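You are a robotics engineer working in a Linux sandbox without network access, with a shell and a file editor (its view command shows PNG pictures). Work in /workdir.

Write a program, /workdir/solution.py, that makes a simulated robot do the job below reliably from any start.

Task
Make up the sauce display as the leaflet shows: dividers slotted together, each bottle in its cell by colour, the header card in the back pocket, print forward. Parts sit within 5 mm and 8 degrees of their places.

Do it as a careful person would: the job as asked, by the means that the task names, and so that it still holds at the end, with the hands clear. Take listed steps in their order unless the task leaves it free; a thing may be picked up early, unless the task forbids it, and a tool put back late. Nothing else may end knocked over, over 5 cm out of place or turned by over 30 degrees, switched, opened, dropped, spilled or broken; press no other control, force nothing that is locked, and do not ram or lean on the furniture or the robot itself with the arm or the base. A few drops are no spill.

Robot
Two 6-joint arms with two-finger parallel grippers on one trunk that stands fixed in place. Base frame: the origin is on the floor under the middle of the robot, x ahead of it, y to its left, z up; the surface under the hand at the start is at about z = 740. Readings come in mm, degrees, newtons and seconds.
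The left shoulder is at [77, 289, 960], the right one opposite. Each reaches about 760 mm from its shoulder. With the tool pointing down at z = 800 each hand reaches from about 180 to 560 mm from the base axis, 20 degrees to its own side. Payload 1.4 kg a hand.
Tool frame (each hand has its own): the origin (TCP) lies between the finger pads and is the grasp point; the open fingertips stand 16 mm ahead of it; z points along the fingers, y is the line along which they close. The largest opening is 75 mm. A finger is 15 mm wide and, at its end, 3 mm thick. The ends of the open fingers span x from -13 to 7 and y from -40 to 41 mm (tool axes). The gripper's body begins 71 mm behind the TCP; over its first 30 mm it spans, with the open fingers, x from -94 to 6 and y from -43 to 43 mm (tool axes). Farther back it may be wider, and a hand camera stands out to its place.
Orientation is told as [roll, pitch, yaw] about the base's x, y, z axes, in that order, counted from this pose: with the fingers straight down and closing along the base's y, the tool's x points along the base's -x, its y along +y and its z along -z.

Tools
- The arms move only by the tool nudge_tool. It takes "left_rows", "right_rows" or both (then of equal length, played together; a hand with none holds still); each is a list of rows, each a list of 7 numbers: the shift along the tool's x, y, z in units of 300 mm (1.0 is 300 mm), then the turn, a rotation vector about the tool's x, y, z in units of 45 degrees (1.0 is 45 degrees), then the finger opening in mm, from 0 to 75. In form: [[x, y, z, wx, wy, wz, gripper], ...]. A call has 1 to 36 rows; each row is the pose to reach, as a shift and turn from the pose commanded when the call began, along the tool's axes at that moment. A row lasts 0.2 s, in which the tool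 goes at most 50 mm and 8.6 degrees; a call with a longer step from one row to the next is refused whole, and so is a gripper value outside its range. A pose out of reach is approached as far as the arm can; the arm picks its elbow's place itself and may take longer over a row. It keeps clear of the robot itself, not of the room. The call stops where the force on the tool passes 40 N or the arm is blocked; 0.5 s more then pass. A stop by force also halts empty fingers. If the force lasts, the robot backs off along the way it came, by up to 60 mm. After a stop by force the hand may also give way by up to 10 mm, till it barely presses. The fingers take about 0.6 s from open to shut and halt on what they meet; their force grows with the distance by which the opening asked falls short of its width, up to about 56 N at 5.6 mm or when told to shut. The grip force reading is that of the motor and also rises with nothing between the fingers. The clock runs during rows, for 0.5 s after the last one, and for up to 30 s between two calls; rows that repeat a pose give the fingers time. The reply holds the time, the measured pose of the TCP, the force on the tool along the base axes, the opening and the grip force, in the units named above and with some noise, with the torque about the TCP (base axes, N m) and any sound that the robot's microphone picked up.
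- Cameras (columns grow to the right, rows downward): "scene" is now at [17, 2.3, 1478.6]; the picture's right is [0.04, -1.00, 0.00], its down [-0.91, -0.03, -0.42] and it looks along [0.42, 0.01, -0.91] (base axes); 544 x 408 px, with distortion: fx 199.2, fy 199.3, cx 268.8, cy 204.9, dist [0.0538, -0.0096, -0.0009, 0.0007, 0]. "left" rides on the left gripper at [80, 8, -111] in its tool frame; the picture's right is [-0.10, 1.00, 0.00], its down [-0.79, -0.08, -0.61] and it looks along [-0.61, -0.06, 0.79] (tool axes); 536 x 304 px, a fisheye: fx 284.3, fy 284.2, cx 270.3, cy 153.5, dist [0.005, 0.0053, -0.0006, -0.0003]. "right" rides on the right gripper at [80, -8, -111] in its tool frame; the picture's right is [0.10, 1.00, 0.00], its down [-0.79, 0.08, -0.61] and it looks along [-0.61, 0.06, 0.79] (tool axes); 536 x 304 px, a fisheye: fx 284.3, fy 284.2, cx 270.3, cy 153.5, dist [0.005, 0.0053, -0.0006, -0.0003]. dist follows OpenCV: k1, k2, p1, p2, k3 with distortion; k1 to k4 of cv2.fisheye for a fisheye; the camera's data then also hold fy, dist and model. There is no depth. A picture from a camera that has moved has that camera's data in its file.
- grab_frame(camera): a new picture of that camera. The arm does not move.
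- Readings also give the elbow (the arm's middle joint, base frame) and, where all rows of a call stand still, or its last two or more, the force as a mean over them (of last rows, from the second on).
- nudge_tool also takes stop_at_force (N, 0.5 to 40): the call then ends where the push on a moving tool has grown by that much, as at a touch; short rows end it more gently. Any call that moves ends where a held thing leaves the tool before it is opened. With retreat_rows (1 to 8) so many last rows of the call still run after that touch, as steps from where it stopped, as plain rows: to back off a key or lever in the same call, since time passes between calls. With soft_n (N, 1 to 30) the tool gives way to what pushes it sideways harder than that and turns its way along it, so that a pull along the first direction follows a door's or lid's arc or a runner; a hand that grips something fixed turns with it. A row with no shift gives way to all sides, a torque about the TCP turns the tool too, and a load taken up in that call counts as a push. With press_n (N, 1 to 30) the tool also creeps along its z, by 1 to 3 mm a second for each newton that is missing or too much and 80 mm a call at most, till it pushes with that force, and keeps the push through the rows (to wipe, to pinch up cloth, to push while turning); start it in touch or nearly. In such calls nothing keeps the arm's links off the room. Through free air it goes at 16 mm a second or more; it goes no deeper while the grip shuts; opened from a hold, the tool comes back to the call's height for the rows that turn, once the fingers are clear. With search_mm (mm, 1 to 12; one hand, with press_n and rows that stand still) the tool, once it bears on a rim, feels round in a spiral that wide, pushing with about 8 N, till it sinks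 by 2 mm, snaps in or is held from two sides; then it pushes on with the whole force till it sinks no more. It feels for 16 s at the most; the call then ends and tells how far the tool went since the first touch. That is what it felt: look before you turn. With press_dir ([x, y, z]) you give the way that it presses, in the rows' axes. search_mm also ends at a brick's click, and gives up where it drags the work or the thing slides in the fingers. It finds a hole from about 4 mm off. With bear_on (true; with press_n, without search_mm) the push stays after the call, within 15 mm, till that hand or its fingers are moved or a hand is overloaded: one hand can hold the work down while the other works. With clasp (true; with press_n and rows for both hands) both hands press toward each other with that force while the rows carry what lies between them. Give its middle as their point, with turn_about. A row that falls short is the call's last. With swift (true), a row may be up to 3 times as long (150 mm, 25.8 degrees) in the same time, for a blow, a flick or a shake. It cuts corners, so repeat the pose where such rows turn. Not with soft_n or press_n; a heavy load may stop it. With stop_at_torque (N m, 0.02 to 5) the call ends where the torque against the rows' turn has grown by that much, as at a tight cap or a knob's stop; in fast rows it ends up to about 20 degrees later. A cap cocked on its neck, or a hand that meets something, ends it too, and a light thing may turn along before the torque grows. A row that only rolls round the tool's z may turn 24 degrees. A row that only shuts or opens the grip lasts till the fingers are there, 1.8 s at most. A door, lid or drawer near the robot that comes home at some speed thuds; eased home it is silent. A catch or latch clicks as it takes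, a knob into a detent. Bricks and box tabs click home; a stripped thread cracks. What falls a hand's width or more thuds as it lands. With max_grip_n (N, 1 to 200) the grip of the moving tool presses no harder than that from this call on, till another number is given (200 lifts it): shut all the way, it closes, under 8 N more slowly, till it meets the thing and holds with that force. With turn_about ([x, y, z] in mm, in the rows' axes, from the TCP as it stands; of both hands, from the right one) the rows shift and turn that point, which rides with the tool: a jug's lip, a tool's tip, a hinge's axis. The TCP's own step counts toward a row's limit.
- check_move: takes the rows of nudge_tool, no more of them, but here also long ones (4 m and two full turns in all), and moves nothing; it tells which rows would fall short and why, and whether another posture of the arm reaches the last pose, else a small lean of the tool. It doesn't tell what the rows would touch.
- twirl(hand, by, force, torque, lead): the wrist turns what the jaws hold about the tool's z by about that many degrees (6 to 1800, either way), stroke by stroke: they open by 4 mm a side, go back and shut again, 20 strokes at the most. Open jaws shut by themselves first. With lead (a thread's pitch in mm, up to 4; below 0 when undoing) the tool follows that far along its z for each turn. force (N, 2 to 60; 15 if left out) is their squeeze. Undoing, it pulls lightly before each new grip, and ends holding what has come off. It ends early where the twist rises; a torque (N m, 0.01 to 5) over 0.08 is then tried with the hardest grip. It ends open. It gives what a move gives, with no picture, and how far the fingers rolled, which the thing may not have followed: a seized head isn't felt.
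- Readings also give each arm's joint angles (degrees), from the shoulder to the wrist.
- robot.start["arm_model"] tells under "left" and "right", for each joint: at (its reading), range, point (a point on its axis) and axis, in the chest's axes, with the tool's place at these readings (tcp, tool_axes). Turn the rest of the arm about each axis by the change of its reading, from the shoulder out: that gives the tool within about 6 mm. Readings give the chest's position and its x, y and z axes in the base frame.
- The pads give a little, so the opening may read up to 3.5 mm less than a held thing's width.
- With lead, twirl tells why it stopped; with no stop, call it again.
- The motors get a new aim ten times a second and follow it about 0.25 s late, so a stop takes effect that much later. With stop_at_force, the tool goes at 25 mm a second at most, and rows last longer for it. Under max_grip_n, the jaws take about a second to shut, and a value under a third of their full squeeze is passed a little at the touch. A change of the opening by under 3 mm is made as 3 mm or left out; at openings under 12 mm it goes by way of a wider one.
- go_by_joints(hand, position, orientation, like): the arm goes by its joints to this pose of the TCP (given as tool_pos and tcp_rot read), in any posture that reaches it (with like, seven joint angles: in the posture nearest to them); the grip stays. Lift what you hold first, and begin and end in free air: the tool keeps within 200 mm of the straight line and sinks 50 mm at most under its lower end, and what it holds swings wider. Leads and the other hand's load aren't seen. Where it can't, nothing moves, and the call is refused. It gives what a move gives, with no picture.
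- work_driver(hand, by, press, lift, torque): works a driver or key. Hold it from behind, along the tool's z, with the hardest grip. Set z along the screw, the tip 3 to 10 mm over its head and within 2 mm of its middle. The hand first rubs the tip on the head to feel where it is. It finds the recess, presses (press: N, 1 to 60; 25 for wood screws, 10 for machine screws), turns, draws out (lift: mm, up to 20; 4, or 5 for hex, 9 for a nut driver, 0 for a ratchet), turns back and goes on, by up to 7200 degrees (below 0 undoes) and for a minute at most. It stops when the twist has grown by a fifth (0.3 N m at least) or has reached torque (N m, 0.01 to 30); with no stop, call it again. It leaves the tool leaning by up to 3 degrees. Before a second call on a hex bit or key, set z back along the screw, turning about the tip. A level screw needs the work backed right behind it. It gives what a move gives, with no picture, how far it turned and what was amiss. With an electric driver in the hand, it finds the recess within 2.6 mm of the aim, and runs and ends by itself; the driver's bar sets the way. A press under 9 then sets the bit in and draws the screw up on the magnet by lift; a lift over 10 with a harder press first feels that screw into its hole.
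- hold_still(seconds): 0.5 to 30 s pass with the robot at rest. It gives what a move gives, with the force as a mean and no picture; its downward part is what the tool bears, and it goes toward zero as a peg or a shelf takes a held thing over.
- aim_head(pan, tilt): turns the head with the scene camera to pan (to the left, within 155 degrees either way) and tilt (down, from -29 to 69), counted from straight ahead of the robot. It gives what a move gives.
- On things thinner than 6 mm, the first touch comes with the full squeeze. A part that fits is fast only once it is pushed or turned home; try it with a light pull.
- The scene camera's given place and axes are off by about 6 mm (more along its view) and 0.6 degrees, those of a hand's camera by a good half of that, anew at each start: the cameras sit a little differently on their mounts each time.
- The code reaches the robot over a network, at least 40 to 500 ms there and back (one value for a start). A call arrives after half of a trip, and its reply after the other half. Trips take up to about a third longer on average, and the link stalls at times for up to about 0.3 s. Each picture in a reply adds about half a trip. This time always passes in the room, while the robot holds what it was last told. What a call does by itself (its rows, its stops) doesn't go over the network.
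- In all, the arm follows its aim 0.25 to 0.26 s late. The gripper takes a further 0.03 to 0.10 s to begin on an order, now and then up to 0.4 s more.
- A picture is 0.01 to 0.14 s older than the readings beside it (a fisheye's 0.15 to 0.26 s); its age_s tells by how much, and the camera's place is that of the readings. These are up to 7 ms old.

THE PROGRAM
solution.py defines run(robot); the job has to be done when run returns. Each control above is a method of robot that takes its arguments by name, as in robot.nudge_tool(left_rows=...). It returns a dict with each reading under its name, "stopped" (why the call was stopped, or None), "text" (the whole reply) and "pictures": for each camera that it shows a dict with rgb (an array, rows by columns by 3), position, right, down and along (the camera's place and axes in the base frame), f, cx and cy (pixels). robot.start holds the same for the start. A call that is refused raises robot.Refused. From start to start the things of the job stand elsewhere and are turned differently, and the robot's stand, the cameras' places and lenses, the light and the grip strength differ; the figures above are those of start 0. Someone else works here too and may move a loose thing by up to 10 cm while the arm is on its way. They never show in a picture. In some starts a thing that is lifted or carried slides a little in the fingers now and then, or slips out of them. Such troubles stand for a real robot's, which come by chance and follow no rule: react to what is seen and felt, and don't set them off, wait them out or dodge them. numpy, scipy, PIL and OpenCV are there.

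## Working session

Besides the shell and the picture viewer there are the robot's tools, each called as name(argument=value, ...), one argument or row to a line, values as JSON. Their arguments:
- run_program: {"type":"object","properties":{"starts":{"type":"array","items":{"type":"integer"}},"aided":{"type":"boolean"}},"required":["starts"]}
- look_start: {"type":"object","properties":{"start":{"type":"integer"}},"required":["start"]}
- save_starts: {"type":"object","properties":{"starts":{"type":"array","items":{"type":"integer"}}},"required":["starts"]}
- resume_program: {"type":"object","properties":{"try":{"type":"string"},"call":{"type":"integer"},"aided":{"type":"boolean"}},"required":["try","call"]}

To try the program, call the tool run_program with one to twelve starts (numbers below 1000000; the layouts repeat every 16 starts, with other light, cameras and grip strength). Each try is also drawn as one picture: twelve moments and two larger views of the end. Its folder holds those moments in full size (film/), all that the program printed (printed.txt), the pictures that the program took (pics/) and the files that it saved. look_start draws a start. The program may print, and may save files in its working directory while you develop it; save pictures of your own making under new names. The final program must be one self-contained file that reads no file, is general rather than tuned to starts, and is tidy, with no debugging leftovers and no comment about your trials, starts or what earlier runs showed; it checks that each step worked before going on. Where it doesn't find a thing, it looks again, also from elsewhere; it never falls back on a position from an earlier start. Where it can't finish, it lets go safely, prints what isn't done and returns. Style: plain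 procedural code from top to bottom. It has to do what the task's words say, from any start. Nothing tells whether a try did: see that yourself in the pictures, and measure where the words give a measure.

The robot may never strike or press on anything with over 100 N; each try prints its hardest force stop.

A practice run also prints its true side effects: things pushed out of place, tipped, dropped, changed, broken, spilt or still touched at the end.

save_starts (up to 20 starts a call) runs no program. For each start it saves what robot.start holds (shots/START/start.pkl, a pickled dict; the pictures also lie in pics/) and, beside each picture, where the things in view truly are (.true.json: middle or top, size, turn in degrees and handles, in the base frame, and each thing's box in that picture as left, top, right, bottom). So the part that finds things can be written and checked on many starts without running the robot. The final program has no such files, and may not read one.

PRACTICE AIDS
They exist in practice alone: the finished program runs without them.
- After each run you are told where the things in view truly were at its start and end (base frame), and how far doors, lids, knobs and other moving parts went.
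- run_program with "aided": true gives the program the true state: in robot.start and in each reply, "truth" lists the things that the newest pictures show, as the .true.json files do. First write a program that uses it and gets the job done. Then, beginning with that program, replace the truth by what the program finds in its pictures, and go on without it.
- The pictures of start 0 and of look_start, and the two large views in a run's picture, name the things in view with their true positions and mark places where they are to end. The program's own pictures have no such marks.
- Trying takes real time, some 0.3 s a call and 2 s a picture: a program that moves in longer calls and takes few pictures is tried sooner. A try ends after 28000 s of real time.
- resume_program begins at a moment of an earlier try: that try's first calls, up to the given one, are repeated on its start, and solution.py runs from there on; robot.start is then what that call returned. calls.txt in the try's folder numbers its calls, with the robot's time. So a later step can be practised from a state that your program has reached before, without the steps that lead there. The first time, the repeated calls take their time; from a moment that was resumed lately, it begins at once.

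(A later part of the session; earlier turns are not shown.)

```bash
cd /workdir; cat src/g_job.py src/z_dev.py build.py
```

```text
# ---------------------------------------------------------------- getting to know the station

def head_pictures(job):
    """The head camera's picture as it stands, then with the head turned this way and that."""
    yield grab(job, "scene")
    for pan, tilt in ((0, 55), (25, 50), (-25, 50)):
        take_readings(job, job.robot.aim_head(pan=pan, tilt=tilt))
        yield grab(job, "scene")


def find_station(job):
    for picture in head_pictures(job):
        job.base = search_station(job, picture)
        camera = place_scene_camera(job, picture)
        if camera is not None:
            tray = given_camera(picture) @ inv(camera)
            job.base = inv(shift(*tray[:2, 3], BENCH_Z) @ turn("z", np.degrees(np.arctan2(tray[1, 0], tray[0, 0]))))
            return
    raise Trouble("the tray is not to be seen")


def survey(job):
    """Parks the arms and finds the bottles that are still to go in."""
    for arm in job.arms.values():
        travel(job, arm, parked(arm))
    job.parts = [part for part in job.parts if part.done or not is_bottle(part)]
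    left = {colour: 2 * LEAFLET_ROW.count(colour) - sum(part.kind == colour for part in job.parts) for colour in LEAFLET_ROW}
    best = []
    for picture in head_pictures(job):
        camera = place_scene_camera(job, picture)
        if camera is not None:
            best = max(best, find_bottles(job, picture, camera, left), key=len)
            if len(best) == sum(left.values()):
                break
    job.parts += best


def viewpoint(arm, target, azimuth, distance, height, aside, tilt):
    """The tool pose whose camera has the target beside the fingers, seen along the azimuth."""
    side = SIDE[arm.hand]
    tool = pointing(-side * (azimuth - aside), tilt)
    eye = apply(shift(*target[:2]) @ turn("z", -side * azimuth), (-distance, 0, height))
    return shift(*(eye - (tool @ arm.mount)[:3, 3])) @ tool


def calibrate(job, arm):
    """Shows the hand's camera its fingers and the station, from several sides."""
    cover, sure = spread([2.2, 2.2, 4.2, 0.3, 0.3, 0.3], arm.mount), 0
    for opening, stance in ((75, (25, 240, 340, 0, 25)), (30, (50, 260, 290, 30, 35)), (55, (70, 250, 260, 0, 45)),
                            (75, (20, 230, 270, 25, 15)), (40, (35, 300, 220, 0, 60))):
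        pose = viewpoint(arm, (0, 40 * SIDE[arm.hand]), *stance)
        if strain(job, arm, [pose], 75, obstacles(job, arm)) < 2:
            arm.opening = opening
            travel(job, arm, joints_at(job, arm, pose))
            picture = grab(job, arm.hand)
            cover = fit_mount(arm, picture, cover)
            sure += place_hand(job, arm, picture).sure
    travel(job, arm, parked(arm))
    if sure < 2 or cover[1, 1] > 1.5:
        raise Trouble(f"the {arm.hand} hand's camera does not make out its fingers and the tray")


# ---------------------------------------------------------------- choosing how to take a part

# For each kind of part: its width in the fingers, their opening before and after, the turns that leave it
# the same, how far to lift it, the height over its seat at which it enters, how far behind the seat it
# runs at each height, and the holds on it, each with a measure of how little it is liked.
BOARD = dict(width=3.0, opening=30, let_go=18, turns=(0, 180), skews=(0,), lift=32)
HANDLING = {
    "long divider": SimpleNamespace(**BOARD, entry=RIM - FLOOR, run=((20, 45), (0, -28)), holds=[
        (shift(0, PITCH * k, 59) @ pointing(90, tilt), 0.08 * abs(k) + abs(tilt - 25) / 100) for k in (-2, -1, 0) for tilt in range(15, 51, 5)]),
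    "short divider": SimpleNamespace(**BOARD, entry=DIVIDER_H, run=((0,), (0,)), holds=[
        (shift(0, -30, 59) @ pointing(90, tilt), abs(tilt - 28) / 100) for tilt in range(10, 53, 6)]),
    "header card": SimpleNamespace(width=3.0, opening=50, let_go=24, turns=(0,), skews=(0, 6, 12, 18), lift=62,
                                   entry=POCKET_RIM - FLOOR, run=((40, 50, 55), (0, 2, -1.2)), holds=[
        (shift(0, -s * 80, CARD_H - 14) @ pointing(90 * s, tilt), tilt / 300) for s in (-1, 1) for tilt in (45, 55, 65, 72, 77, 81, 85, 89)])}
HANDLING.update(dict.fromkeys(LEAFLET_ROW, SimpleNamespace(
    width=24.7, opening=62, let_go=40, turns=range(-90, 91, 15), skews=(0,), lift=25, entry=DIVIDER_H, run=((0,), (0,)), holds=[
        (shift(z=105) @ pointing(0, tilt), abs(tilt - 25) / 100) for tilt in (15, 25, 32, 39, 46, 53)])))
STAND_OFF, HOVER = 60, 22


def over(kind, seat, rise):
    """Where a part should be on its way in, at a height over its seat."""
    return shift(np.interp(rise, *HANDLING[kind].run), 0, rise) @ seat


def grasp_pose(part, hold, angle, skew):
    """The tool at its hold on the part, which is turned by an angle that leaves it the same.
    A skew swings the fingers round to reach farther; the part turns straight once it is free."""
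    grasp = part.pose @ turn("z", angle) @ hold
    return displaced(grasp, np.r_[0, 0, 0, 0, 0, -skew * np.sign(grasp[1, 2])])


def best_seat(job, arm, kind, seat, grip, around):
    """The least strain of setting a part in, and its seat turned to suit."""
    way = HANDLING[kind]
    seats = [seat @ turn("z", angle) for angle in way.turns]
    return min(((strain(job, arm, [over(kind, turned, rise) @ inv(grip) for rise in (0, 20, way.entry + HOVER)], way.let_go, around), turned)
                for turned in seats), key=lambda option: option[0])


def choose(job, kind, seat):
    """The part, arm and hold that bring a part of this kind to the seat with the least strain."""
    way, plans = HANDLING[kind], []
    for arm in job.arms.values():
        for hold, dislike in way.holds:
            placing, turned = best_seat(job, arm, kind, seat, inv(hold), obstacles(job, arm))
            for part in [part for part in job.parts if part.kind == kind and not part.done and placing < np.inf]:
                around = obstacles(job, arm, part)
                crossing = 2 * (part.pose[1, 3] * seat[1, 3] < -100) + (part.pose[1, 3] * SIDE[arm.hand] < -50) + (seat[1, 3] * SIDE[arm.hand] < -10) / 4
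                for angle, skew in product(way.turns, way.skews):
                    grasp = grasp_pose(part, hold, angle, skew)
                    taking = strain(job, arm, [grasp, shift(z=way.lift) @ grasp, grasp @ shift(z=-STAND_OFF)], way.opening, around)
                    plans.append(SimpleNamespace(cost=placing + taking + dislike + crossing + skew / 20, arm=arm, part=part,
                                                 hold=hold, angle=angle, skew=skew, seat=turned))
    plans = [plan for plan in plans if plan.cost < np.inf]
    if not plans:
        raise Trouble("no such part is to be seen within reach")
    return min(plans, key=lambda plan: plan.cost)


def watch(job, helper, plan):
    """Brings the free hand to where its camera sees the seat, clear of the working arm."""
    around, kind = obstacles(job, helper), plan.part.kind
    work = [grasp_pose(plan.part, plan.hold, plan.angle, plan.skew), plan.seat @ plan.hold, over(kind, plan.seat, HANDLING[kind].entry + HOVER) @ plan.hold]
    spots = [shift(z=rise) @ pose for pose in (plan.part.pose, shift(*(plan.seat - plan.part.pose)[:3, 3] / 2) @ plan.part.pose, plan.seat) for rise in (0, 60, 120)]
    around.balls = np.vstack([arm_balls(job, plan.arm, joints_at(job, plan.arm, pose), 75) for pose in work]
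                             + [part_balls(kind, pose) for pose in spots]) + (0, 0, 0, 22)
    options = []
    for azimuth, distance, aside in product((35, 50, 65, 80), (210, 250, 300), (-35, 35)):
        pose = viewpoint(helper, plan.seat[:3, 3], azimuth, distance, 90 + 0.6 * distance, aside, 30)
        options.append((strain(job, helper, [pose], 75, around) + abs(azimuth - 60) / 60 + distance / 200, pose))
    cost, pose = min(options, key=lambda option: option[0])
    if cost == np.inf:
        raise Trouble(f"no place for the {helper.hand} hand to watch from")
    helper.opening = 75
    travel(job, helper, joints_at(job, helper, pose))


# ---------------------------------------------------------------- taking a part and setting it in

def find_part(job, arm, part):
    """Looks closely at a part that waits on the bench or in its stand."""
    sigmas = [12, 12, 1.5, 0.3, 0.3, 0.01] if is_bottle(part) else [0.7, 4, 0.7, 0.3, 0.7, 0.3]
    for looking in (arm, job.arms[OTHER[arm.hand]]):
        if fit_part(job, look(job, looking), part, spread(sigmas, part.pose)) is not None:
            return
    raise Trouble("the part is not where it was")


def take(job, plan):
    arm, part, way = plan.arm, plan.part, HANDLING[plan.part.kind]
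    arm.opening = way.opening
    travel(job, arm, joints_at(job, arm, grasp_pose(part, plan.hold, plan.angle, plan.skew) @ shift(z=-STAND_OFF)))
    for back in (32, 0):
        find_part(job, arm, part)
        grasp = grasp_pose(part, plan.hold, plan.angle, plan.skew)
        ease(job, arm, grasp @ shift(z=-back))
    settle(job, arm, grasp, 1.0)
    set_fingers(job, arm, 0, max_grip_n=30)
    if abs(arm.gap - way.width) > 5 + plan.skew:
        raise Trouble("the fingers missed the part")
    tool = tool_pose(job, arm)
    off = difference(np.eye(4), inv(tool) @ part.pose @ turn("z", plan.angle) @ plan.hold)
    arm.load, arm.grip, part.settled = part, displaced(np.eye(4), off * (1, 0, 1, 0, 1, 0)) @ inv(plan.hold), False
    ease(job, arm, shift(z=way.lift) @ tool, tool, pace=10)


def sight_load(job, arm):
    """Measures with both hands' cameras how the part sits in the fingers."""
    part, views = arm.load, [look(job, arm), look(job, job.arms[OTHER[arm.hand]])]
    tool = tool_pose(job, arm)
    carry = lever(pivot_of(part) - tool[:3, 3])
    for slide in (1.5, 8):
        cover, seen = carry @ spread([slide, 0.7, slide, 0.5, slide, 0.5], tool) @ carry.T, False
        for view in views:
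            after = fit_part(job, view, part, cover)
            cover, seen = (cover if after is None else after) + carry @ tool_doubt(job, arm) @ carry.T, seen or after is not None
        if seen:
            arm.grip = inv(tool) @ part.pose
            return
    raise Trouble("the part is not to be seen in the fingers")


def tool_over(arm, seat, rise):
    return over(arm.load.kind, seat, rise) @ inv(arm.grip)


def lower(job, arm, seat, rises):
    """Lowers the part step by step through these heights over its seat; False if something holds it up."""
    for above, rise in zip(rises, rises[1:]):
        ease(job, arm, tool_over(arm, seat, rise), tool_over(arm, seat, above), pace=8)
        if arm.load.pose[2, 3] - seat[2, 3] > max(rise, 0) + 4:
            return False
    return True


def set_in(job, arm, seat):
    part, entry = arm.load, HANDLING[arm.load.kind].entry
    travel(job, arm, joints_at(job, arm, tool_over(arm, seat, entry + HOVER)))
    for _ in range(4):
        for gap in (12, 4):
            sight_load(job, arm)
            ease(job, arm, tool_over(arm, seat, entry + gap))
            settle(job, arm, tool_over(arm, seat, entry + gap), 0.7)
        ease(job, arm, tool_over(arm, seat, entry + 1))
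        if lower(job, arm, seat, entry + np.r_[1, -5, -11, np.linspace(-22, -entry - 3, 4)]):
            sight_load(job, arm)
            if part.pose[2, 3] - seat[2, 3] < 2.5:
                return
        tool = tool_pose(job, arm)
        ease(job, arm, shift(z=seat[2, 3] + entry + HOVER - part.pose[2, 3]) @ tool, tool_pose(job, arm, joints_for(arm.hand, arm.aim)))
    raise Trouble("the part does not go in")


def let_go(job, arm):
    part, arm.load = arm.load, None
    set_fingers(job, arm, HANDLING[part.kind].let_go)
    tool = tool_pose(job, arm)
    ease(job, arm, shift(z=45) @ tool, tool, pace=12)


def check_seated(job, part, seat):
    cover, seen = spread([2, 2, 1, 1.5, 1.5, 1], part.pose), False
    for arm in job.arms.values():
        after = fit_part(job, look(job, arm), part, cover)
        cover, seen = cover if after is None else after, seen or after is not None
    off = difference(seat @ shift(z=HEIGHTS[part.kind] / 2), part.pose @ shift(z=HEIGHTS[part.kind] / 2))
    if not seen or norm(off[:3]) > 4.5 or norm(off[3:5]) > 7:
        raise Trouble("the part does not stand in its place")
    part.done = part.settled = True


def put(job, kind, seat):
    survey(job)
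    plan = choose(job, kind, seat)
    watch(job, job.arms[OTHER[plan.arm.hand]], plan)
    take(job, plan)
    set_in(job, plan.arm, plan.seat)
    let_go(job, plan.arm)
    check_seated(job, plan.part, plan.seat)


# ---------------------------------------------------------------- the job

def leaflet_steps():
    """What goes where, in the leaflet's order."""
    steps = [("long divider", 0, 0)] + [("short divider", 0, SLOTS[i]) for i in (1, 0, 2, 3)]
    steps += [(LEAFLET_ROW[i], x, (2 - i) * PITCH) for x in (PITCH / 2, -PITCH / 2) for i in (2, 1, 3, 0, 4)]
    return steps + [("header card", POCKET_X, 0)]


def seat_of(job, kind, x, y):
    """The place of a part in the tray. The cells go with the long divider, which has some play."""
    along = job.parts[0].pose[1, 3] if job.parts[0].done and kind != "header card" else 0
    return shift(x, y + along * (0.5 if abs(y) > 90 else 1), FLOOR) @ turn("z", 90 * (kind == "short divider"))


def set_up(robot):
    parts = [new_part("long divider", LONG_STAND), new_part("header card", CARD_STAND)] + [new_part("short divider", pose) for pose in SHORT_STANDS]
    job = SimpleNamespace(robot=robot, base=np.eye(4), arms={hand: new_arm(hand) for hand in SIDE}, parts=parts)
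    take_readings(job, robot.start)
    for arm in job.arms.values():
        arm.aim = arm.reading
        follow(job, arm, [arm.joints, joints_for(arm.hand, shift(z=max(0, 1010 - arm.reading[2, 3])) @ arm.reading), parked(arm)])
    find_station(job)
    survey(job)
    for arm in job.arms.values():
        calibrate(job, arm)
    return job


def run(robot):
    job = set_up(robot)
    for kind, x, y in leaflet_steps()[sum(part.done for part in job.parts):]:
        put(job, kind, seat_of(job, kind, x, y))
    for arm in job.arms.values():
        travel(job, arm, parked(arm))


# ================= development only =================
import pickle as _pk, time as _tm, os as _os, sys as _sys, traceback as _tb
np.set_printoptions(precision=1, suppress=True, linewidth=200)
_D = SimpleNamespace(log=[], n=0, truth=[], org=None, out=None, job=None, k=0, t0=_tm.time())
def _say(*a):
    print(f"[{_D.n}]", *a, file=_D.out, flush=True)
class _Bot:
    def __init__(s, robot):
        s.r = robot; s.start = robot.start; s.Refused = robot.Refused; s.note(robot.start)
    def note(s, r):
        if r.get("truth"): _D.truth = r["truth"]
        for t in _D.truth:
            if t["name"] == "display tray" and _D.org is None: _D.tray = t
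    def __getattr__(s, name):
        def call(**k):
            _D.n += 1
            r = getattr(s.r, name)(**k); s.note(r)
            _D.log.append((_D.n, name, k, {a: ({c: {d: e for d, e in p.items() if d != "rgb"} for c, p in b.items()} if a == "pictures" else b) for a, b in r.items()}))
            if name == "nudge_tool":
                h = "left" if "left_rows" in k else "right"
                extra = r["text"][:300] if r["stopped"] or "out of reach" in r["text"] else ""
                snd = [v for a, v in r.items() if "sound" in a or "hear" in a]
                _D.last = (h, r, extra, snd)
            return r
        return call
def _true(part):
    best = None
    for t in _D.truth:
        if t["name"].startswith(part.kind) and _D.org is not None:
            d = pivot_of(part) - (np.array(t["centre"]) - _D.org)
            if best is None or norm(d) < norm(best[0]): best = (d, t["tilt"], t["yaw"])
    return "" if best is None else f"est-true {best[0]} tilt {best[1]} yaw {best[2]}"
def _wrap(name, after=None, before=None):
    f = globals()[name]
    def g(*a, **k):
        if before: before(*a, **k)
        r = f(*a, **k)
        if after: after(r, *a, **k)
        return r
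    globals()[name] = g
def _fit(r, *a, **k): _D.fit = r
def _play(r, job, arm, aims, **k):
    h, rep, extra, snd = _D.last
    _say(f"   {h[0].upper()} n{len(aims)} at {tool_pose(job, arm)[:3, 3]} lag {difference(arm.reading, arm.aim)} F{np.array(rep[h + '_wrist_force'])} gap {arm.gap} t{rep['clock']}", extra, *snd,
         *([f"foot {arm.load.pose[:3, 3]}"] if arm.load else []))
def _put(job, *a, **k):
    _D.job = job; _D.k += 1
    state = dict(vars(job)); state.pop("robot")
    _pk.dump((state, _D.org, _D.n, _D.k), open(f"ck_{_D.k:02d}.pkl", "wb"))
    _say(f"===== ck {_D.k} {a[0]} real {_tm.time() - _D.t0:.0f}s")
def _station(r, job):
    for t in _D.truth:
        if t["name"] == "long divider": _D.org = np.array([t["centre"][0] + 130, t["centre"][1], 740.])
    _say("station", inv(job.base)[:3, 3], _D.org)
_wrap("fit", _fit); _wrap("play", _play); _wrap("put", before=_put); _wrap("find_station", _station)
_wrap("place_hand", lambda r, job, arm, p: _say(f"  look {arm.hand} n{_D.fit.count} sh{_D.fit.share:.2f} step {_D.fit.step}"))
_wrap("fit_part", lambda r, job, view, part, *a, **k: _say(f"  part {part.kind} by {view.arm.hand if view.arm else 'scene'} {'NO' if r is None else ''} n{_D.fit.count} sh{_D.fit.share:.2f} step {_D.fit.step} foot {part.pose[:3, 3]} up {np.degrees(part.pose[:2, 2])}", _true(part)))
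_wrap("survey", lambda r, job: _say("survey", *[f"{p.kind[0]}{p.pose[:2, 3].round()}" for p in job.parts if is_bottle(p) and not p.done]))
_wrap("choose", lambda p, *a, **k: _say(f"plan {p.arm.hand} cost {p.cost:.2f} hold {p.hold[:3, 3]} tilt {np.degrees(np.arccos(-p.hold[2, 2])):.0f} angle {p.angle} skew {p.skew} part {p.part.pose[:3, 3]}"))
_wrap("calibrate", lambda r, job, arm: _say("mount", difference(new_arm(arm.hand).mount, arm.mount)))
for _n in ("watch", "take", "set_in", "lower", "let_go", "check_seated"):
    _wrap(_n, before=lambda *a, _n=_n, **k: _say("--", _n))
_init = Trouble.__init__
def _trouble(s, *a):
    _init(s, *a); _say("TROUBLE", *a, getattr(_D, "last", ("", "", ""))[2])
Trouble.__init__ = _trouble
_run, _set_up = run, set_up
def run(robot):
    global set_up
    _D.out = open("trace.txt", "w")
    bot = _Bot(robot)
    if _RESUME:
        state, _D.org, _D.n, _D.k = _pk.loads(_RESUME); _D.k -= 1
        set_up = lambda robot: SimpleNamespace(robot=robot, **state)
    try:
        _run(bot)
    except Exception:
        _say(_tb.format_exc()); print(_tb.format_exc()[-400:])
    finally:
        _say(f"end real {_tm.time() - _D.t0:.0f}s")
        _pk.dump((_D.log, {a: b for a, b in robot.start.items() if a != "pictures"}), open("log.pkl", "wb"))
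# python3 build.py [final | dev [RUN CK]]
import sys,glob,pickle
src=''.join(open(f).read() for f in sorted(glob.glob('/workdir/src/[a-y]_*.py'))).rstrip()+'\n'
if sys.argv[1]=='dev':
    blob=b''
    if len(sys.argv)>2:
        d=glob.glob(f'/workdir/runs/{sys.argv[2]}*')[0]; blob=open(f'{d}/ck_{int(sys.argv[3]):02d}.pkl','rb').read(); print('resume',d,'call',pickle.loads(blob)[2])
    src+=f'\n_RESUME = {blob!r}\n'+open('/workdir/src/z_dev.py').read()
open('/workdir/solution.py','w').write(src); compile(src,'solution.py','exec')
```

```bash
cd /workdir; cat t21.py; grep -n "=====" runs/007_start0/trace.txt; sed -n '/===== ck 4/,$p' runs/007_start0/trace.txt | cut -c1-190 | head -130
```

```text
from dev import *
import matplotlib; matplotlib.use('Agg'); import matplotlib.pyplot as plt
def jlog(run):
    log,st=pickle.load(open(glob.glob(f'runs/{run}*')[0]+'/log.pkl','rb'))
    rd=lambda r,h:shift(*r[h+'_tool_pos'])@turn('z',r[h+'_tcp_rot'][2])@turn('y',r[h+'_tcp_rot'][1])@turn('x',r[h+'_tcp_rot'][0])@DOWN
    aim={h:rd(st,h) for h in SIDE}; out={h:[] for h in SIDE}
    for n,name,k,r in log:
        if name!='nudge_tool': continue
        for h in SIDE:
            if h+'_rows' in k:
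                row=np.array(k[h+'_rows'][-1]); aim[h]=aim[h]@displaced(np.eye(4),row[:6]*np.repeat([300,45],3))
                if r['stopped']: aim[h]=rd(r,h)
                out[h].append(np.r_[n,joints_for(h,aim[h]),joints_for(h,rd(r,h))])
    return {h:np.array(v) for h,v in out.items()}
if __name__=='__main__':
    J=jlog(sys.argv[1]); fig,ax=plt.subplots(4,6,figsize=(18,11))
    for i,h in enumerate(SIDE):
        a=J[h]; c,q=a[:,1:7],a[:,7:]; lag=c-q
        for j in range(6):
            dq=np.diff(q[:,j]); ax[2*i,j].scatter(np.sign(dq)*np.log10(1+abs(dq)/.05),lag[1:,j],s=9,c=a[1:,0]); ax[2*i,j].set_title(f'{h} {j} lag vs log dq'); ax[2*i,j].grid()
            x=c[1:,j]-q[:-1,j]; m=abs(x)<2; ax[2*i+1,j].scatter(x[m],dq[m],s=9,c=a[1:,0][m]); ax[2*i+1,j].set_title('dq vs cmd-q_before'); ax[2*i+1,j].grid()
    plt.tight_layout(); plt.savefig('tmp/a.png',dpi=85)
32:[29] ===== ck 1 long divider real 46s
110:[84] ===== ck 2 short divider real 120s
168:[124] ===== ck 3 short divider real 181s
253:[186] ===== ck 4 short divider real 273s
[186] ===== ck 4 short divider real 273s
[187]    L n22 at [-264.9  526.9  278.3] lag [-0.7  0.3  2.3  0.2 -0.3  0.1] F[ 1.2 -1.1 -1.1] gap 74.9 t274.6 
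[188]    R n4 at [-33.3 -72.8 128.6] lag [ 1.2  0.5  4.5  0.2 -0.3 -0. ] F[-0.9 -0.4 -1.1] gap 18.4 t276.1 
[189]    R n26 at [-261.  -522.4  277.2] lag [-0.1  0.6  1.2  0.  -0.1 -0.1] F[ 1.4 -1.7 -0.3] gap 18.4 t281.9 
[190] survey r[-170.  321.] r[-109. -214.] r[ -23. -327.] r[-13. 165.] g[-137.  226.] y[-109. -338.] y[ -2. 276.] g[ -12. -191.] g[  96. -389.] g[ 35. 389.]
[190] plan left cost 1.07 hold [  0. -30.  59.] tilt 28 angle 180 skew 0 part [ 95. 195.   6.]
[190] -- watch
[191]    R n21 at [ -22.9 -177.6  215.8] lag [ 0.   1.5 -1.9  0.1  0.3  0.3] F[ 0.5  0.  -0.1] gap 74.9 t287.8 
[191] -- take
[192]    L n23 at [ 35.3 195.5 148.8] lag [ 1.4 -0.6 -1.1 -0.  -0.3  0.2] F[-0.7  0.9 -0.2] gap 30.2 t293.0 
[193]    L n4 at [ 36.9 194.8 120.7] lag [-0.1  0.2 -2.8  0.1  0.1  0.2] F[-0.3  0.3  0.6] gap 30.2 t294.4 
[194]   look left n713 sh0.86 step [ 0.3  0.7  0.4  0.2 -0.1 -0. ]
[194]   part short divider by left  n90 sh0.81 step [-0.6  0.1 -0.   0.3 -0.  -0. ] foot [ 94.4 195.3   6. ] up [-0.  -0.3] est-true [-0.6  0.1 -0. ] tilt 0 yaw 0.0
[195]    L n4 at [ 46.7 193.7  91.8] lag [ 2.6  1.3 -1.3  0.4 -0.2  0.2] F[-1.4  0.9  0.6] gap 30.2 t296.0 
[196]   look left n623 sh0.86 step [ 0.1  1.7  0.3  0.  -0.   0.2]
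[196]   part short divider by left  n103 sh0.60 step [ 0.1 -0.   0.  -0.1 -0.  -0. ] foot [ 94.5 195.2   6. ] up [-0.  -0.2] est-true [-0.5  0.   0. ] tilt 0 yaw 0.0
[197]    L n4 at [ 64.9 195.   65.5] lag [ 2.3  1.7 -1.6  0.3 -0.1 -0.1] F[-1.4  0.6  0.1] gap 30.2 t297.6 
[198]    L n2 at [ 66.1 195.6  65.1] lag [ 1.1  1.1 -1.2  0.2 -0.1  0. ] F[-1.3 -0.4  0. ] gap 2.5 t300.1 
[199]    L n6 at [ 65.9 195.7  90.9] lag [ 1.4  1.3  5.1  0.1 -0.6  0.1] F[ 0.3 -0.4 -0.1] gap 2.5 t301.9  foot [ 93.9 196.5  31.6]
[199] -- set_in
[200]    L n7 at [ 16.9 208.2 206. ] lag [ 0.4 -0.3  4.5 -0.1 -0.6  0.2] F[-0.2  0.1 -0.7] gap 2.5 t303.9  foot [ 44.2 209.1 146.4]
[201]    L n9 at [-28.5  26.2 159.5] lag [ 0.5 -1.5 -1.4  0.2 -0.3  0.3] F[-1.3  1.4  0.8] gap 2.5 t306.3  foot [ -0.4  25.9 100.3]
[202]   look left n1120 sh0.83 step [-0.4 -0.4  1.2 -0.2  0.   0. ]
[203]   look right n1008 sh0.84 step [-0.2  0.3 -0.1 -0.   0.1  0.1]
[203]   part short divider by left NO n3 sh0.00 step [ 0. -0.  0. -0. -0. -0.] foot [ 0.1 26.5 99.1] up [ 0.3 -0.1] est-true [-0.8  0.5 -0.9] tilt 0 yaw 0.0
[203]   part short divider by right  n38 sh0.76 step [ 0.7 -0.   0.2 -0.  -0.2 -0. ] foot [ 0.9 26.5 99.3] up [ 0.  -0.1] est-true [-0.1  0.4 -0.7] tilt 0 yaw 0.0
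[204]    L n3 at [-27.8  23.6 150.1] lag [-0.7 -1.1 -3.4  0.1 -0.   0.2] F[-0.7  2.3  0.3] gap 2.5 t308.0  foot [ 1.5 23.8 91.2]
[205]    L n3 at [-28.6  23.5 147. ] lag [-1.1 -0.5 -2.4  0.1  0.1  0.1] F[ 0.2 -0.6  1. ] gap 2.5 t309.2  foot [ 0.5 23.5 88.1]
[206]    L n3 at [-29.   23.1 147. ] lag [-1.2  0.5 -1.5  0.1  0.2 -0. ] F[ 1.  -0.8 -0.4] gap 2.5 t310.4  foot [ 0.1 23.1 88.1]
[207]    L n3 at [-29.4  24.  146.3] lag [-0.8  0.6  0.3  0.   0.2 -0.1] F[ 0.6 -0.7  1. ] gap 2.5 t311.6  foot [-0.4 24.2 87.3]
[208]    L n3 at [-29.3  24.3 146.3] lag [-0.5  0.3  2.  -0.1  0.1 -0.2] F[-0.3 -0.6  0. ] gap 2.5 t312.8  foot [-0.4 24.4 87.3]
[209]    L n3 at [-29.9  25.1 146.5] lag [ 0.4 -0.8  3.5 -0.4 -0.1 -0.1] F[-0.3  0.  -1.5] gap 2.5 t313.9  foot [-1.1 25.4 87.4]
[210]   look left n1150 sh0.83 step [ 0.8  0.8  0.7 -0.  -0.1  0.1]
[211]   look right n984 sh0.83 step [ 0.1  0.   0.1 -0.   0.  -0. ]
[211]   part short divider by left NO n4 sh0.00 step [-0. -0. -0. -0.  0.  0.] foot [-2.  24.6 86.7] up [ 0.3 -0.4] est-true [ 0.2  0.4 -0.3] tilt 1 yaw 0.0
[211]   part short divider by right  n42 sh0.74 step [-0.  -0.  -0.  -0.   0.1 -0. ] foot [-2.1 24.5 86.7] up [ 0.4 -0.4] est-true [ 0.2  0.3 -0.3] tilt 1 yaw 0.0
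[212]    L n3 at [-29.3  23.3 143.5] lag [ 0.7 -0.  -0.  -0.4  0.   0.1] F[ 1.5 -0.9  0. ] gap 2.5 t315.6  foot [-0.1 23.2 84.6]
[213]    L n3 at [-29.2  23.4 141.9] lag [ 0.9  0.7 -1.9 -0.3  0.2  0.3] F[ 0.2 -0.4  0.4] gap 2.5 t316.8  foot [ 0.1 23.1 83. ]
[214]    L n3 at [-29.2  24.2 139.2] lag [ 1.   0.6 -1.1 -0.4  0.1  0.3] F[-1.   0.8  0.3] gap 2.5 t318.0  foot [-0.3 24.3 80.2]
[215]    L n3 at [-28.3  24.1 139. ] lag [ 0.3  0.7 -0.1 -0.1  0.1  0.3] F[ 0.  -1.5  0.5] gap 2.5 t319.2  foot [ 0.8 23.8 80.1]
[216]    L n3 at [-28.8  24.4 138.5] lag [ 0.1  0.3  1.4 -0.   0.1  0.2] F[-0.2 -1.5 -0.7] gap 2.5 t320.3  foot [ 0.2 24.3 79.6]
[217]    L n3 at [-29.1  24.3 138.5] lag [ 0.2  0.1  2.8  0.1 -0.1  0.2] F[-0.7  0.4 -1.3] gap 2.5 t321.5  foot [-0.2 24.2 79.5]
[218]    L n3 at [-29.2  24.2 138.6] lag [ 0.3 -0.1  1.2  0.2 -0.2  0.2] F[ 1.4 -0.6 -0.4] gap 2.5 t322.7  foot [-0.3 24.1 79.5]
[218] -- lower
[219]    L n3 at [-28.7  23.5 135.5] lag [-0.2  0.7 -1.8  0.2  0.2  0.2] F[-0.9  0.   0.4] gap 2.5 t323.9  foot [ 0.6 23.3 76.7]
[220]    L n4 at [-28.9  24.1 152.2] lag [ 0.3 -0.5  5.8 -0.3 -0.5  0.1] F[-0.4 -0.4 -1.7] gap 2.5 t325.3  foot [-0.1 24.2 93.1]
[221]   look left n1131 sh0.85 step [-0.   0.   0.5 -0.1  0.   0. ]
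[222]   look right n992 sh0.84 step [ 0.1 -0.   0.1 -0.   0.  -0. ]
[222]   part short divider by left NO n5 sh0.40 step [ 0.  0. -0.  0. -0. -0.] foot [-0.1 24.2 92.7] up [ 0.2 -0.2] est-true [ 0.1  0.1 -0.3] tilt 0 yaw 0.0
[222]   part short divider by right  n39 sh0.77 step [-0.1 -0.1 -0.1 -0.  -0.1 -0. ] foot [-0.2 24.2 92.6] up [ 0.2 -0.2] est-true [-0.1  0.  -0.4] tilt 0 yaw 0.0
[223]    L n3 at [-28.   23.7 151.4] lag [-0.6 -0.1  2.4 -0.3 -0.4  0. ] F[ 2.3 -1.8  0.3] gap 2.5 t326.9  foot [ 1.1 23.6 92.5]
[224]    L n3 at [-29.7  24.3 147.7] lag [ 0.2 -0.3  2.8 -0.4 -0.3  0.1] F[ 0.3 -1.   1.2] gap 2.5 t328.1  foot [-0.7 24.4 88.7]
[225]    L n3 at [-29.8  24.3 147.8] lag [ 1.1 -0.5  3.1 -0.5 -0.3  0.1] F[ 0.8 -1.3  0.3] gap 2.5 t329.3  foot [-0.8 24.4 88.7]
[226]    L n3 at [-28.7  24.2 148.7] lag [ 0.8 -0.7  2.4 -0.4 -0.2  0.1] F[-2.4  2.1 -1.8] gap 2.5 t330.5  foot [ 0.3 24.  89.7]
[227]    L n3 at [-28.7  24.2 149. ] lag [ 0.6 -0.8  1.5 -0.2 -0.2  0.1] F[ 0.1  0.1 -0.3] gap 2.5 t331.6  foot [ 0.3 24.  89.9]
[228]    L n3 at [-29.   23.9 148.9] lag [ 0.7 -0.5  0.6 -0.2 -0.1  0.1] F[-0.4  1.5 -0.3] gap 2.5 t332.8  foot [-0.1 23.7 89.9]
[229]   look left n1122 sh0.84 step [ 0.1  0.3 -0.3  0.   0.   0.1]
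[230]   look right n986 sh0.84 step [ 0.1 -0.   0.  -0.   0.  -0. ]
[230]   part short divider by left NO n4 sh0.25 step [ 0.   0.1  0.   0.  -0.  -0. ] foot [-0.1 23.4 90.2] up [-0.1  0.1] est-true [-0.2 -0.6 -0.8] tilt 0 yaw 0.0
[230]   part short divider by right  n39 sh0.79 step [-0.1  0.   0.1  0.  -0.2  0. ] foot [-0.1 23.4 90.3] up [-0.3  0.1] est-true [-0.3 -0.6 -0.7] tilt 0 yaw 0.0
[231]    L n3 at [-27.8  23.4 144.2] lag [-0.2  0.2 -3.6  0.2  0.5  0.2] F[ 0.2 -0.7  1.2] gap 2.5 t334.4  foot [ 1.5 22.9 85.4]
[232]    L n3 at [-29.8  24.9 138. ] lag [ 0.9 -0.6 -1.5 -0.1  0.2  0.1] F[-1.   1.  -0.2] gap 2.5 t335.6  foot [-1.4 25.2 78.9]
[233]    L n3 at [-28.2  23.2 139. ] lag [ 0.4  0.3 -0.4  0.   0.1  0.1] F[ 0.8 -0.1 -0.8] gap 2.5 t336.8  foot [ 0.4 23.1 79.9]
[234]    L n3 at [-29.   24.4 137.7] lag [ 0.7  0.   1.9 -0.1 -0.3  0.1] F[ 1.  -0.9 -0.1] gap 2.5 t338.0  foot [-0.6 24.4 78.6]
[235]    L n3 at [-29.2  24.1 137.9] lag [ 1.1  0.1  4.  -0.3 -0.5 -0. ] F[-0.3  0.4 -0.4] gap 2.5 t339.1  foot [-0.6 24.2 78.8]
[236]    L n3 at [-28.   24.6 141.1] lag [ 0.4 -0.4  2.9 -0.2 -0.4 -0.1] F[ 0.8 -0.6 -0.6] gap 2.5 t340.3  foot [ 0.8 24.4 82.1]
[237]    L n3 at [-28.7  24.2 139. ] lag [ 0.3 -0.5  0.9 -0.1 -0.3 -0.1] F[ 1.  -1.5 -0.6] gap 2.5 t341.5  foot [ 0.2 24.  80.1]
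[237] -- lower
[238]    L n3 at [-29.6  24.2 134.2] lag [ 1.3 -0.4 -0.2  0.  -0.1 -0.1] F[-1.1  0.8  0.5] gap 2.5 t342.7  foot [-0.6 23.9 75.3]
[239]    L n3 at [-28.   23.3 130.4] lag [-0.3  0.5 -2.4  0.3  0.2 -0.1] F[ 1.5 -1.6  0.4] gap 2.5 t343.9  foot [ 1.3 22.8 71.6]
[240]    L n4 at [-27.9  23.8 153.3] lag [-0.1 -0.4  4.5 -0.4 -0.4  0. ] F[ 0.1 -0.7 -0.5] gap 2.5 t345.2  foot [ 1.  23.7 94.4]
[241]   look left n1129 sh0.84 step [ 0.6  0.7  0.7 -0.  -0.1  0.1]
[242]   look right n996 sh0.84 step [-0. -0.  0. -0.  0.  0.]
[242]   part short divider by left NO n5 sh0.20 step [ 0.  0. -0.  0. -0. -0.] foot [ 0.3 22.9 93.6] up [-0.1  0.1] est-true [-0.7  0.  -0.4] tilt 0 yaw 0.0
[242]   part short divider by right  n39 sh0.82 step [-0.1 -0.   0.2 -0.   0.1 -0. ] foot [ 0.2 22.9 93.9] up [0.  0.1] est-true [-0.8 -0.  -0.1] tilt 0 yaw 0.0
[243]    L n3 at [-29.   24.1 148.8] lag [ 0.3 -0.4  3.5 -0.3 -0.5 -0. ] F[ 1.1 -1.2 -0.1] gap 2.5 t346.9  foot [-0.4 23.9 90. ]
[244]    L n3 at [-29.1  23.8 148.7] lag [ 0.8 -0.1  2.5 -0.2 -0.5 -0. ] F[ 0.3 -0.7 -0.1] gap 2.5 t348.0  foot [-0.5 23.7 90. ]
[245]    L n3 at [-29.   23.8 148.4] lag [ 1.1  0.2  1.9 -0.2 -0.5 -0. ] F[ 1.2 -0.3  0.1] gap 2.5 t349.2  foot [-0.4 23.7 89.7]
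[246]    L n3 at [-29.   23.8 148.4] lag [ 1.5  0.6  1.2 -0.2 -0.5  0. ] F[ 1.1 -0.8  0. ] gap 2.5 t350.4  foot [-0.3 23.7 89.7]
[247]    L n3 at [-28.3  24.4 148. ] lag [ 1.2  0.3  1.  -0.1 -0.4  0. ] F[ 0.  -1.   0.4] gap 2.5 t351.6  foot [ 0.5 24.3 89.3]
[248]   look left n1128 sh0.84 step [ 0.3  0.5 -0.2  0.   0.   0.1]
[249]   look right n984 sh0.85 step [-0.1 -0.1 -0.  -0.   0.1 -0. ]
[249]   part short divider by left NO n3 sh0.00 step [ 0. -0.  0.  0. -0. -0.] foot [ 0.2 23.8 89.5] up [-0.1  0.1] est-true [-0.9 -0.2 -0.5] tilt 0 yaw 0.0
[249]   part short divider by right  n38 sh0.79 step [-0.1 -0.  -0.   0.  -0.1 -0. ] foot [ 0.1 23.8 89.5] up [-0.2  0. ] est-true [-1.  -0.2 -0.5] tilt 0 yaw 0.0
[250]    L n3 at [-27.4  23.1 144. ] lag [ 0.   1.4 -3.3  0.4  0.3  0.1] F[-0.3  0.3  0.3] gap 2.5 t353.2  foot [ 1.9 22.4 85.6]
[251]    L n3 at [-29.3  24.5 137.4] lag [ 0.8  1.  -0.8  0.2  0.2  0.2] F[-2.   2.1 -0.3] gap 2.5 t354.4  foot [-0.8 24.6 78.5]
[252]    L n3 at [-28.1  24.6 139.1] lag [ 0.4  0.6 -0.1  0.1  0.1  0.3] F[-1.6  0.7 -0.7] gap 2.5 t355.6  foot [ 0.4 24.6 80.2]
[253]    L n3 at [-28.7  24.3 139.7] lag [ 0.6  0.4  0.1 -0.   0.1  0.1] F[ 0.   0.9 -0.6] gap 2.5 t356.8  foot [-0.3 24.4 80.9]
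[254]    L n3 at [-27.8  24.1 139.1] lag [-0.1  0.4 -2.2  0.   0.1  0.1] F[ 1.3 -0.6  0.2] gap 2.5 t357.9  foot [ 0.7 24.1 80.3]
[254] -- lower
[255]    L n3 at [-27.5  23.9 134.1] lag [-0.4  0.7 -3.3  0.   0.2 -0. ] F[ 0.2 -0.1  2.1] gap 2.5 t359.1  foot [ 1.2 23.9 75.4]
[256]    L n3 at [-27.3  23.7 127.7] lag [-0.5  0.9 -2.8  0.   0.2 -0. ] F[ 0.4 -0.4  0.8] gap 2.5 t360.3  foot [ 1.3 23.7 69. ]
[257]    L n4 at [-27.6  23.9 116.8] lag [-0.2  0.8 -2.9  0.   0.1  0.1] F[ 1.1 -0.2  0.2] gap 2.5 t361.7  foot [ 1.  23.8 58. ]
[258]    L n5 at [-25.1  22.2 113.3] lag [ -2.7   2.6 -15.9   0.2   1.4  -0. ] F[-0.6 -0.6  6.6] gap 2.5 t363.3  foot [ 4.8 22.  55.2]
[259]    L n6 at [-26.5  23.3 152.2] lag [ 1.6 -0.9  5.  -0.2 -0.3  0. ] F[-1.9  0.1 -1.5] gap 2.5 t365.0  foot [ 3.  23.2 93.9]
[260]   look left n1109 sh0.80 step [ 0.2  0.4  0.3 -0.1 -0.   0.1]
[261]   look right n993 sh0.86 step [-0.1 -0.1  0.  -0.   0.  -0. ]
[261]   part short divider by left NO n5 sh0.40 step [-0.  0. -0.  0.  0.  0.] foot [ 2.8 22.9 93.6] up [-1. -0.] est-true [-0.8 -0.1 -0.4] tilt 1 yaw 0.0
[261]   part short divider by right  n35 sh0.74 step [ 0.5 -0.   0.4 -0.  -0.2 -0. ] foot [ 3.4 22.9 94. ] up [-1.2 -0. ] est-true [-0.3 -0.1 -0. ] tilt 1 yaw 0.0
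[262]    L n3 at [-28.7  23.2 152.4] lag [ 1.4 -0.   0.1 -0.2  0.3  0.1] F[-1.4  1.3 -1.9] gap 2.5 t366.7  foot [ 0.9 23.1 94.2]
[263]    L n3 at [-28.7  23.9 148.5] lag [ 1.2  0.2 -0.8 -0.3  0.1  0.1] F[-2.   1.9  0.2] gap 2.5 t367.9  foot [ 0.1 23.9 89.9]
[264]    L n3 at [-28.6  23.6 146.3] lag [ 0.8  0.8  0.4 -0.1  0.1  0.2] F[ 0.7 -0.4 -0.3] gap 2.5 t369.1  foot [ 0.3 23.3 87.7]
[265]    L n3 at [-28.6  23.6 146.3] lag [0.6 1.4 1.6 0.  0.  0.2] F[-0.4 -0.7  0.7] gap 2.5 t370.3  foot [ 0.2 23.4 87.8]
[266]    L n3 at [-28.2  23.9 146.3] lag [-0.1  1.6  2.8  0.1 -0.1  0.2] F[ 1.6 -0.6  0. ] gap 2.5 t371.4  foot [ 0.6 23.7 87.8]
[267]    L n3 at [-28.8  24.8 147. ] lag [-0.2  0.9  3.4  0.1 -0.2  0.1] F[ 1.  -1.2  0.1] gap 2.5 t372.6  foot [-0.1 24.7 88.3]
[268]   look left n1143 sh0.79 step [ 0.2  0.3  0.2 -0.  -0.   0.1]
[269]   look right n984 sh0.84 step [-0.1 -0.   0.1 -0.   0.  -0. ]
[269]   part short divider by left NO n6 sh0.33 step [-0.  0. -0.  0.  0.  0.] foot [-0.3 24.4 88.1] up [0.2 0. ] est-true [-0.2 -0.6  0.1] tilt 0 yaw 0.0
[269]   part short divider by right  n42 sh0.76 step [-0.1 -0.1 -0.  -0.  -0.  -0.1] foot [-0.4 24.3 88.1] up [0.2 0. ] est-true [-0.3 -0.6  0.1] tilt 0 yaw 0.0
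[270]    L n3 at [-29.8  24.9 141.6] lag [ 0.8  0.2  1.4  0.1 -0.2  0.3] F[0.9 0.3 0.4] gap 2.5 t374.3  foot [-0.9 24.7 83. ]
[271]    L n3 at [-29.3  24.5 141.6] lag [ 1.3 -0.2 -0.6  0.3 -0.   0.4] F[-0.5  0.   0.7] gap 2.5 t375.5  foot [-0.3 24.3 83.1]
[272]    L n3 at [-28.1  24.  139.7] lag [ 0.6 -0.  -0.7  0.   0.   0.1] F[-1.9  1.5  0.3] gap 2.5 t376.7  foot [ 0.7 24.2 81.1]
[273]    L n3 at [-27.6  23.7 139.8] lag [-0.6  0.4 -0.8 -0.   0.2 -0.1] F[ 0.8  0.9 -0.2] gap 2.5 t377.9  foot [ 1.5 23.8 81.3]
[274]    L n3 at [-29.3  24.6 138.3] lag [-0.1 -0.   0.5 -0.2  0.1  0. ] F[ 1.1 -0.8  0.9] gap 2.5 t379.1  foot [-0.6 24.6 79.7]
[275]    L n3 at [-29.2  24.8 137.8] lag [ 0.3 -0.6  2.2 -0.3 -0.2  0.1] F[-0.7 -0.4  0. ] gap 2.5 t380.2  foot [-0.6 24.7 79.1]
[276]    L n3 at [-29.3  24.7 137.9] lag [ 0.8 -1.2  0.9 -0.3 -0.4  0.1] F[ 0.6 -0.2 -0.1] gap 2.5 t381.4  foot [-0.7 24.6 79.2]
[276] -- lower
[277]    L n3 at [-28.3  23.5 134.8] lag [-0.1  0.1 -2.  -0.   0.1  0.2] F[-0.5  0.   1.3] gap 2.5 t382.6  foot [ 0.7 23.1 76.4]
[278]    L n4 at [-29.   24.1 151.8] lag [ 0.7 -0.5  5.8 -0.4 -0.5  0. ] F[-0.3  0.2 -1.1] gap 2.5 t384.0  foot [-0.4 24.1 93.1]
[278] TROUBLE the part does not go in 
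[278] Traceback (most recent call last):
  File "solution.py", line 1192, in run
    _run(bot)
    ~~~~^^^^^
  File "solution.py", line 1110, in run
    put(job, kind, seat_of(job, kind, x, y))
    ~~~^^^^^^^^^^^^^^^^^^^^^^^^^^^^^^^^^^^^^
  File "solution.py", line 1153, in g
    r = f(*a, **k)
  File "solution.py", line 1073, in put
```

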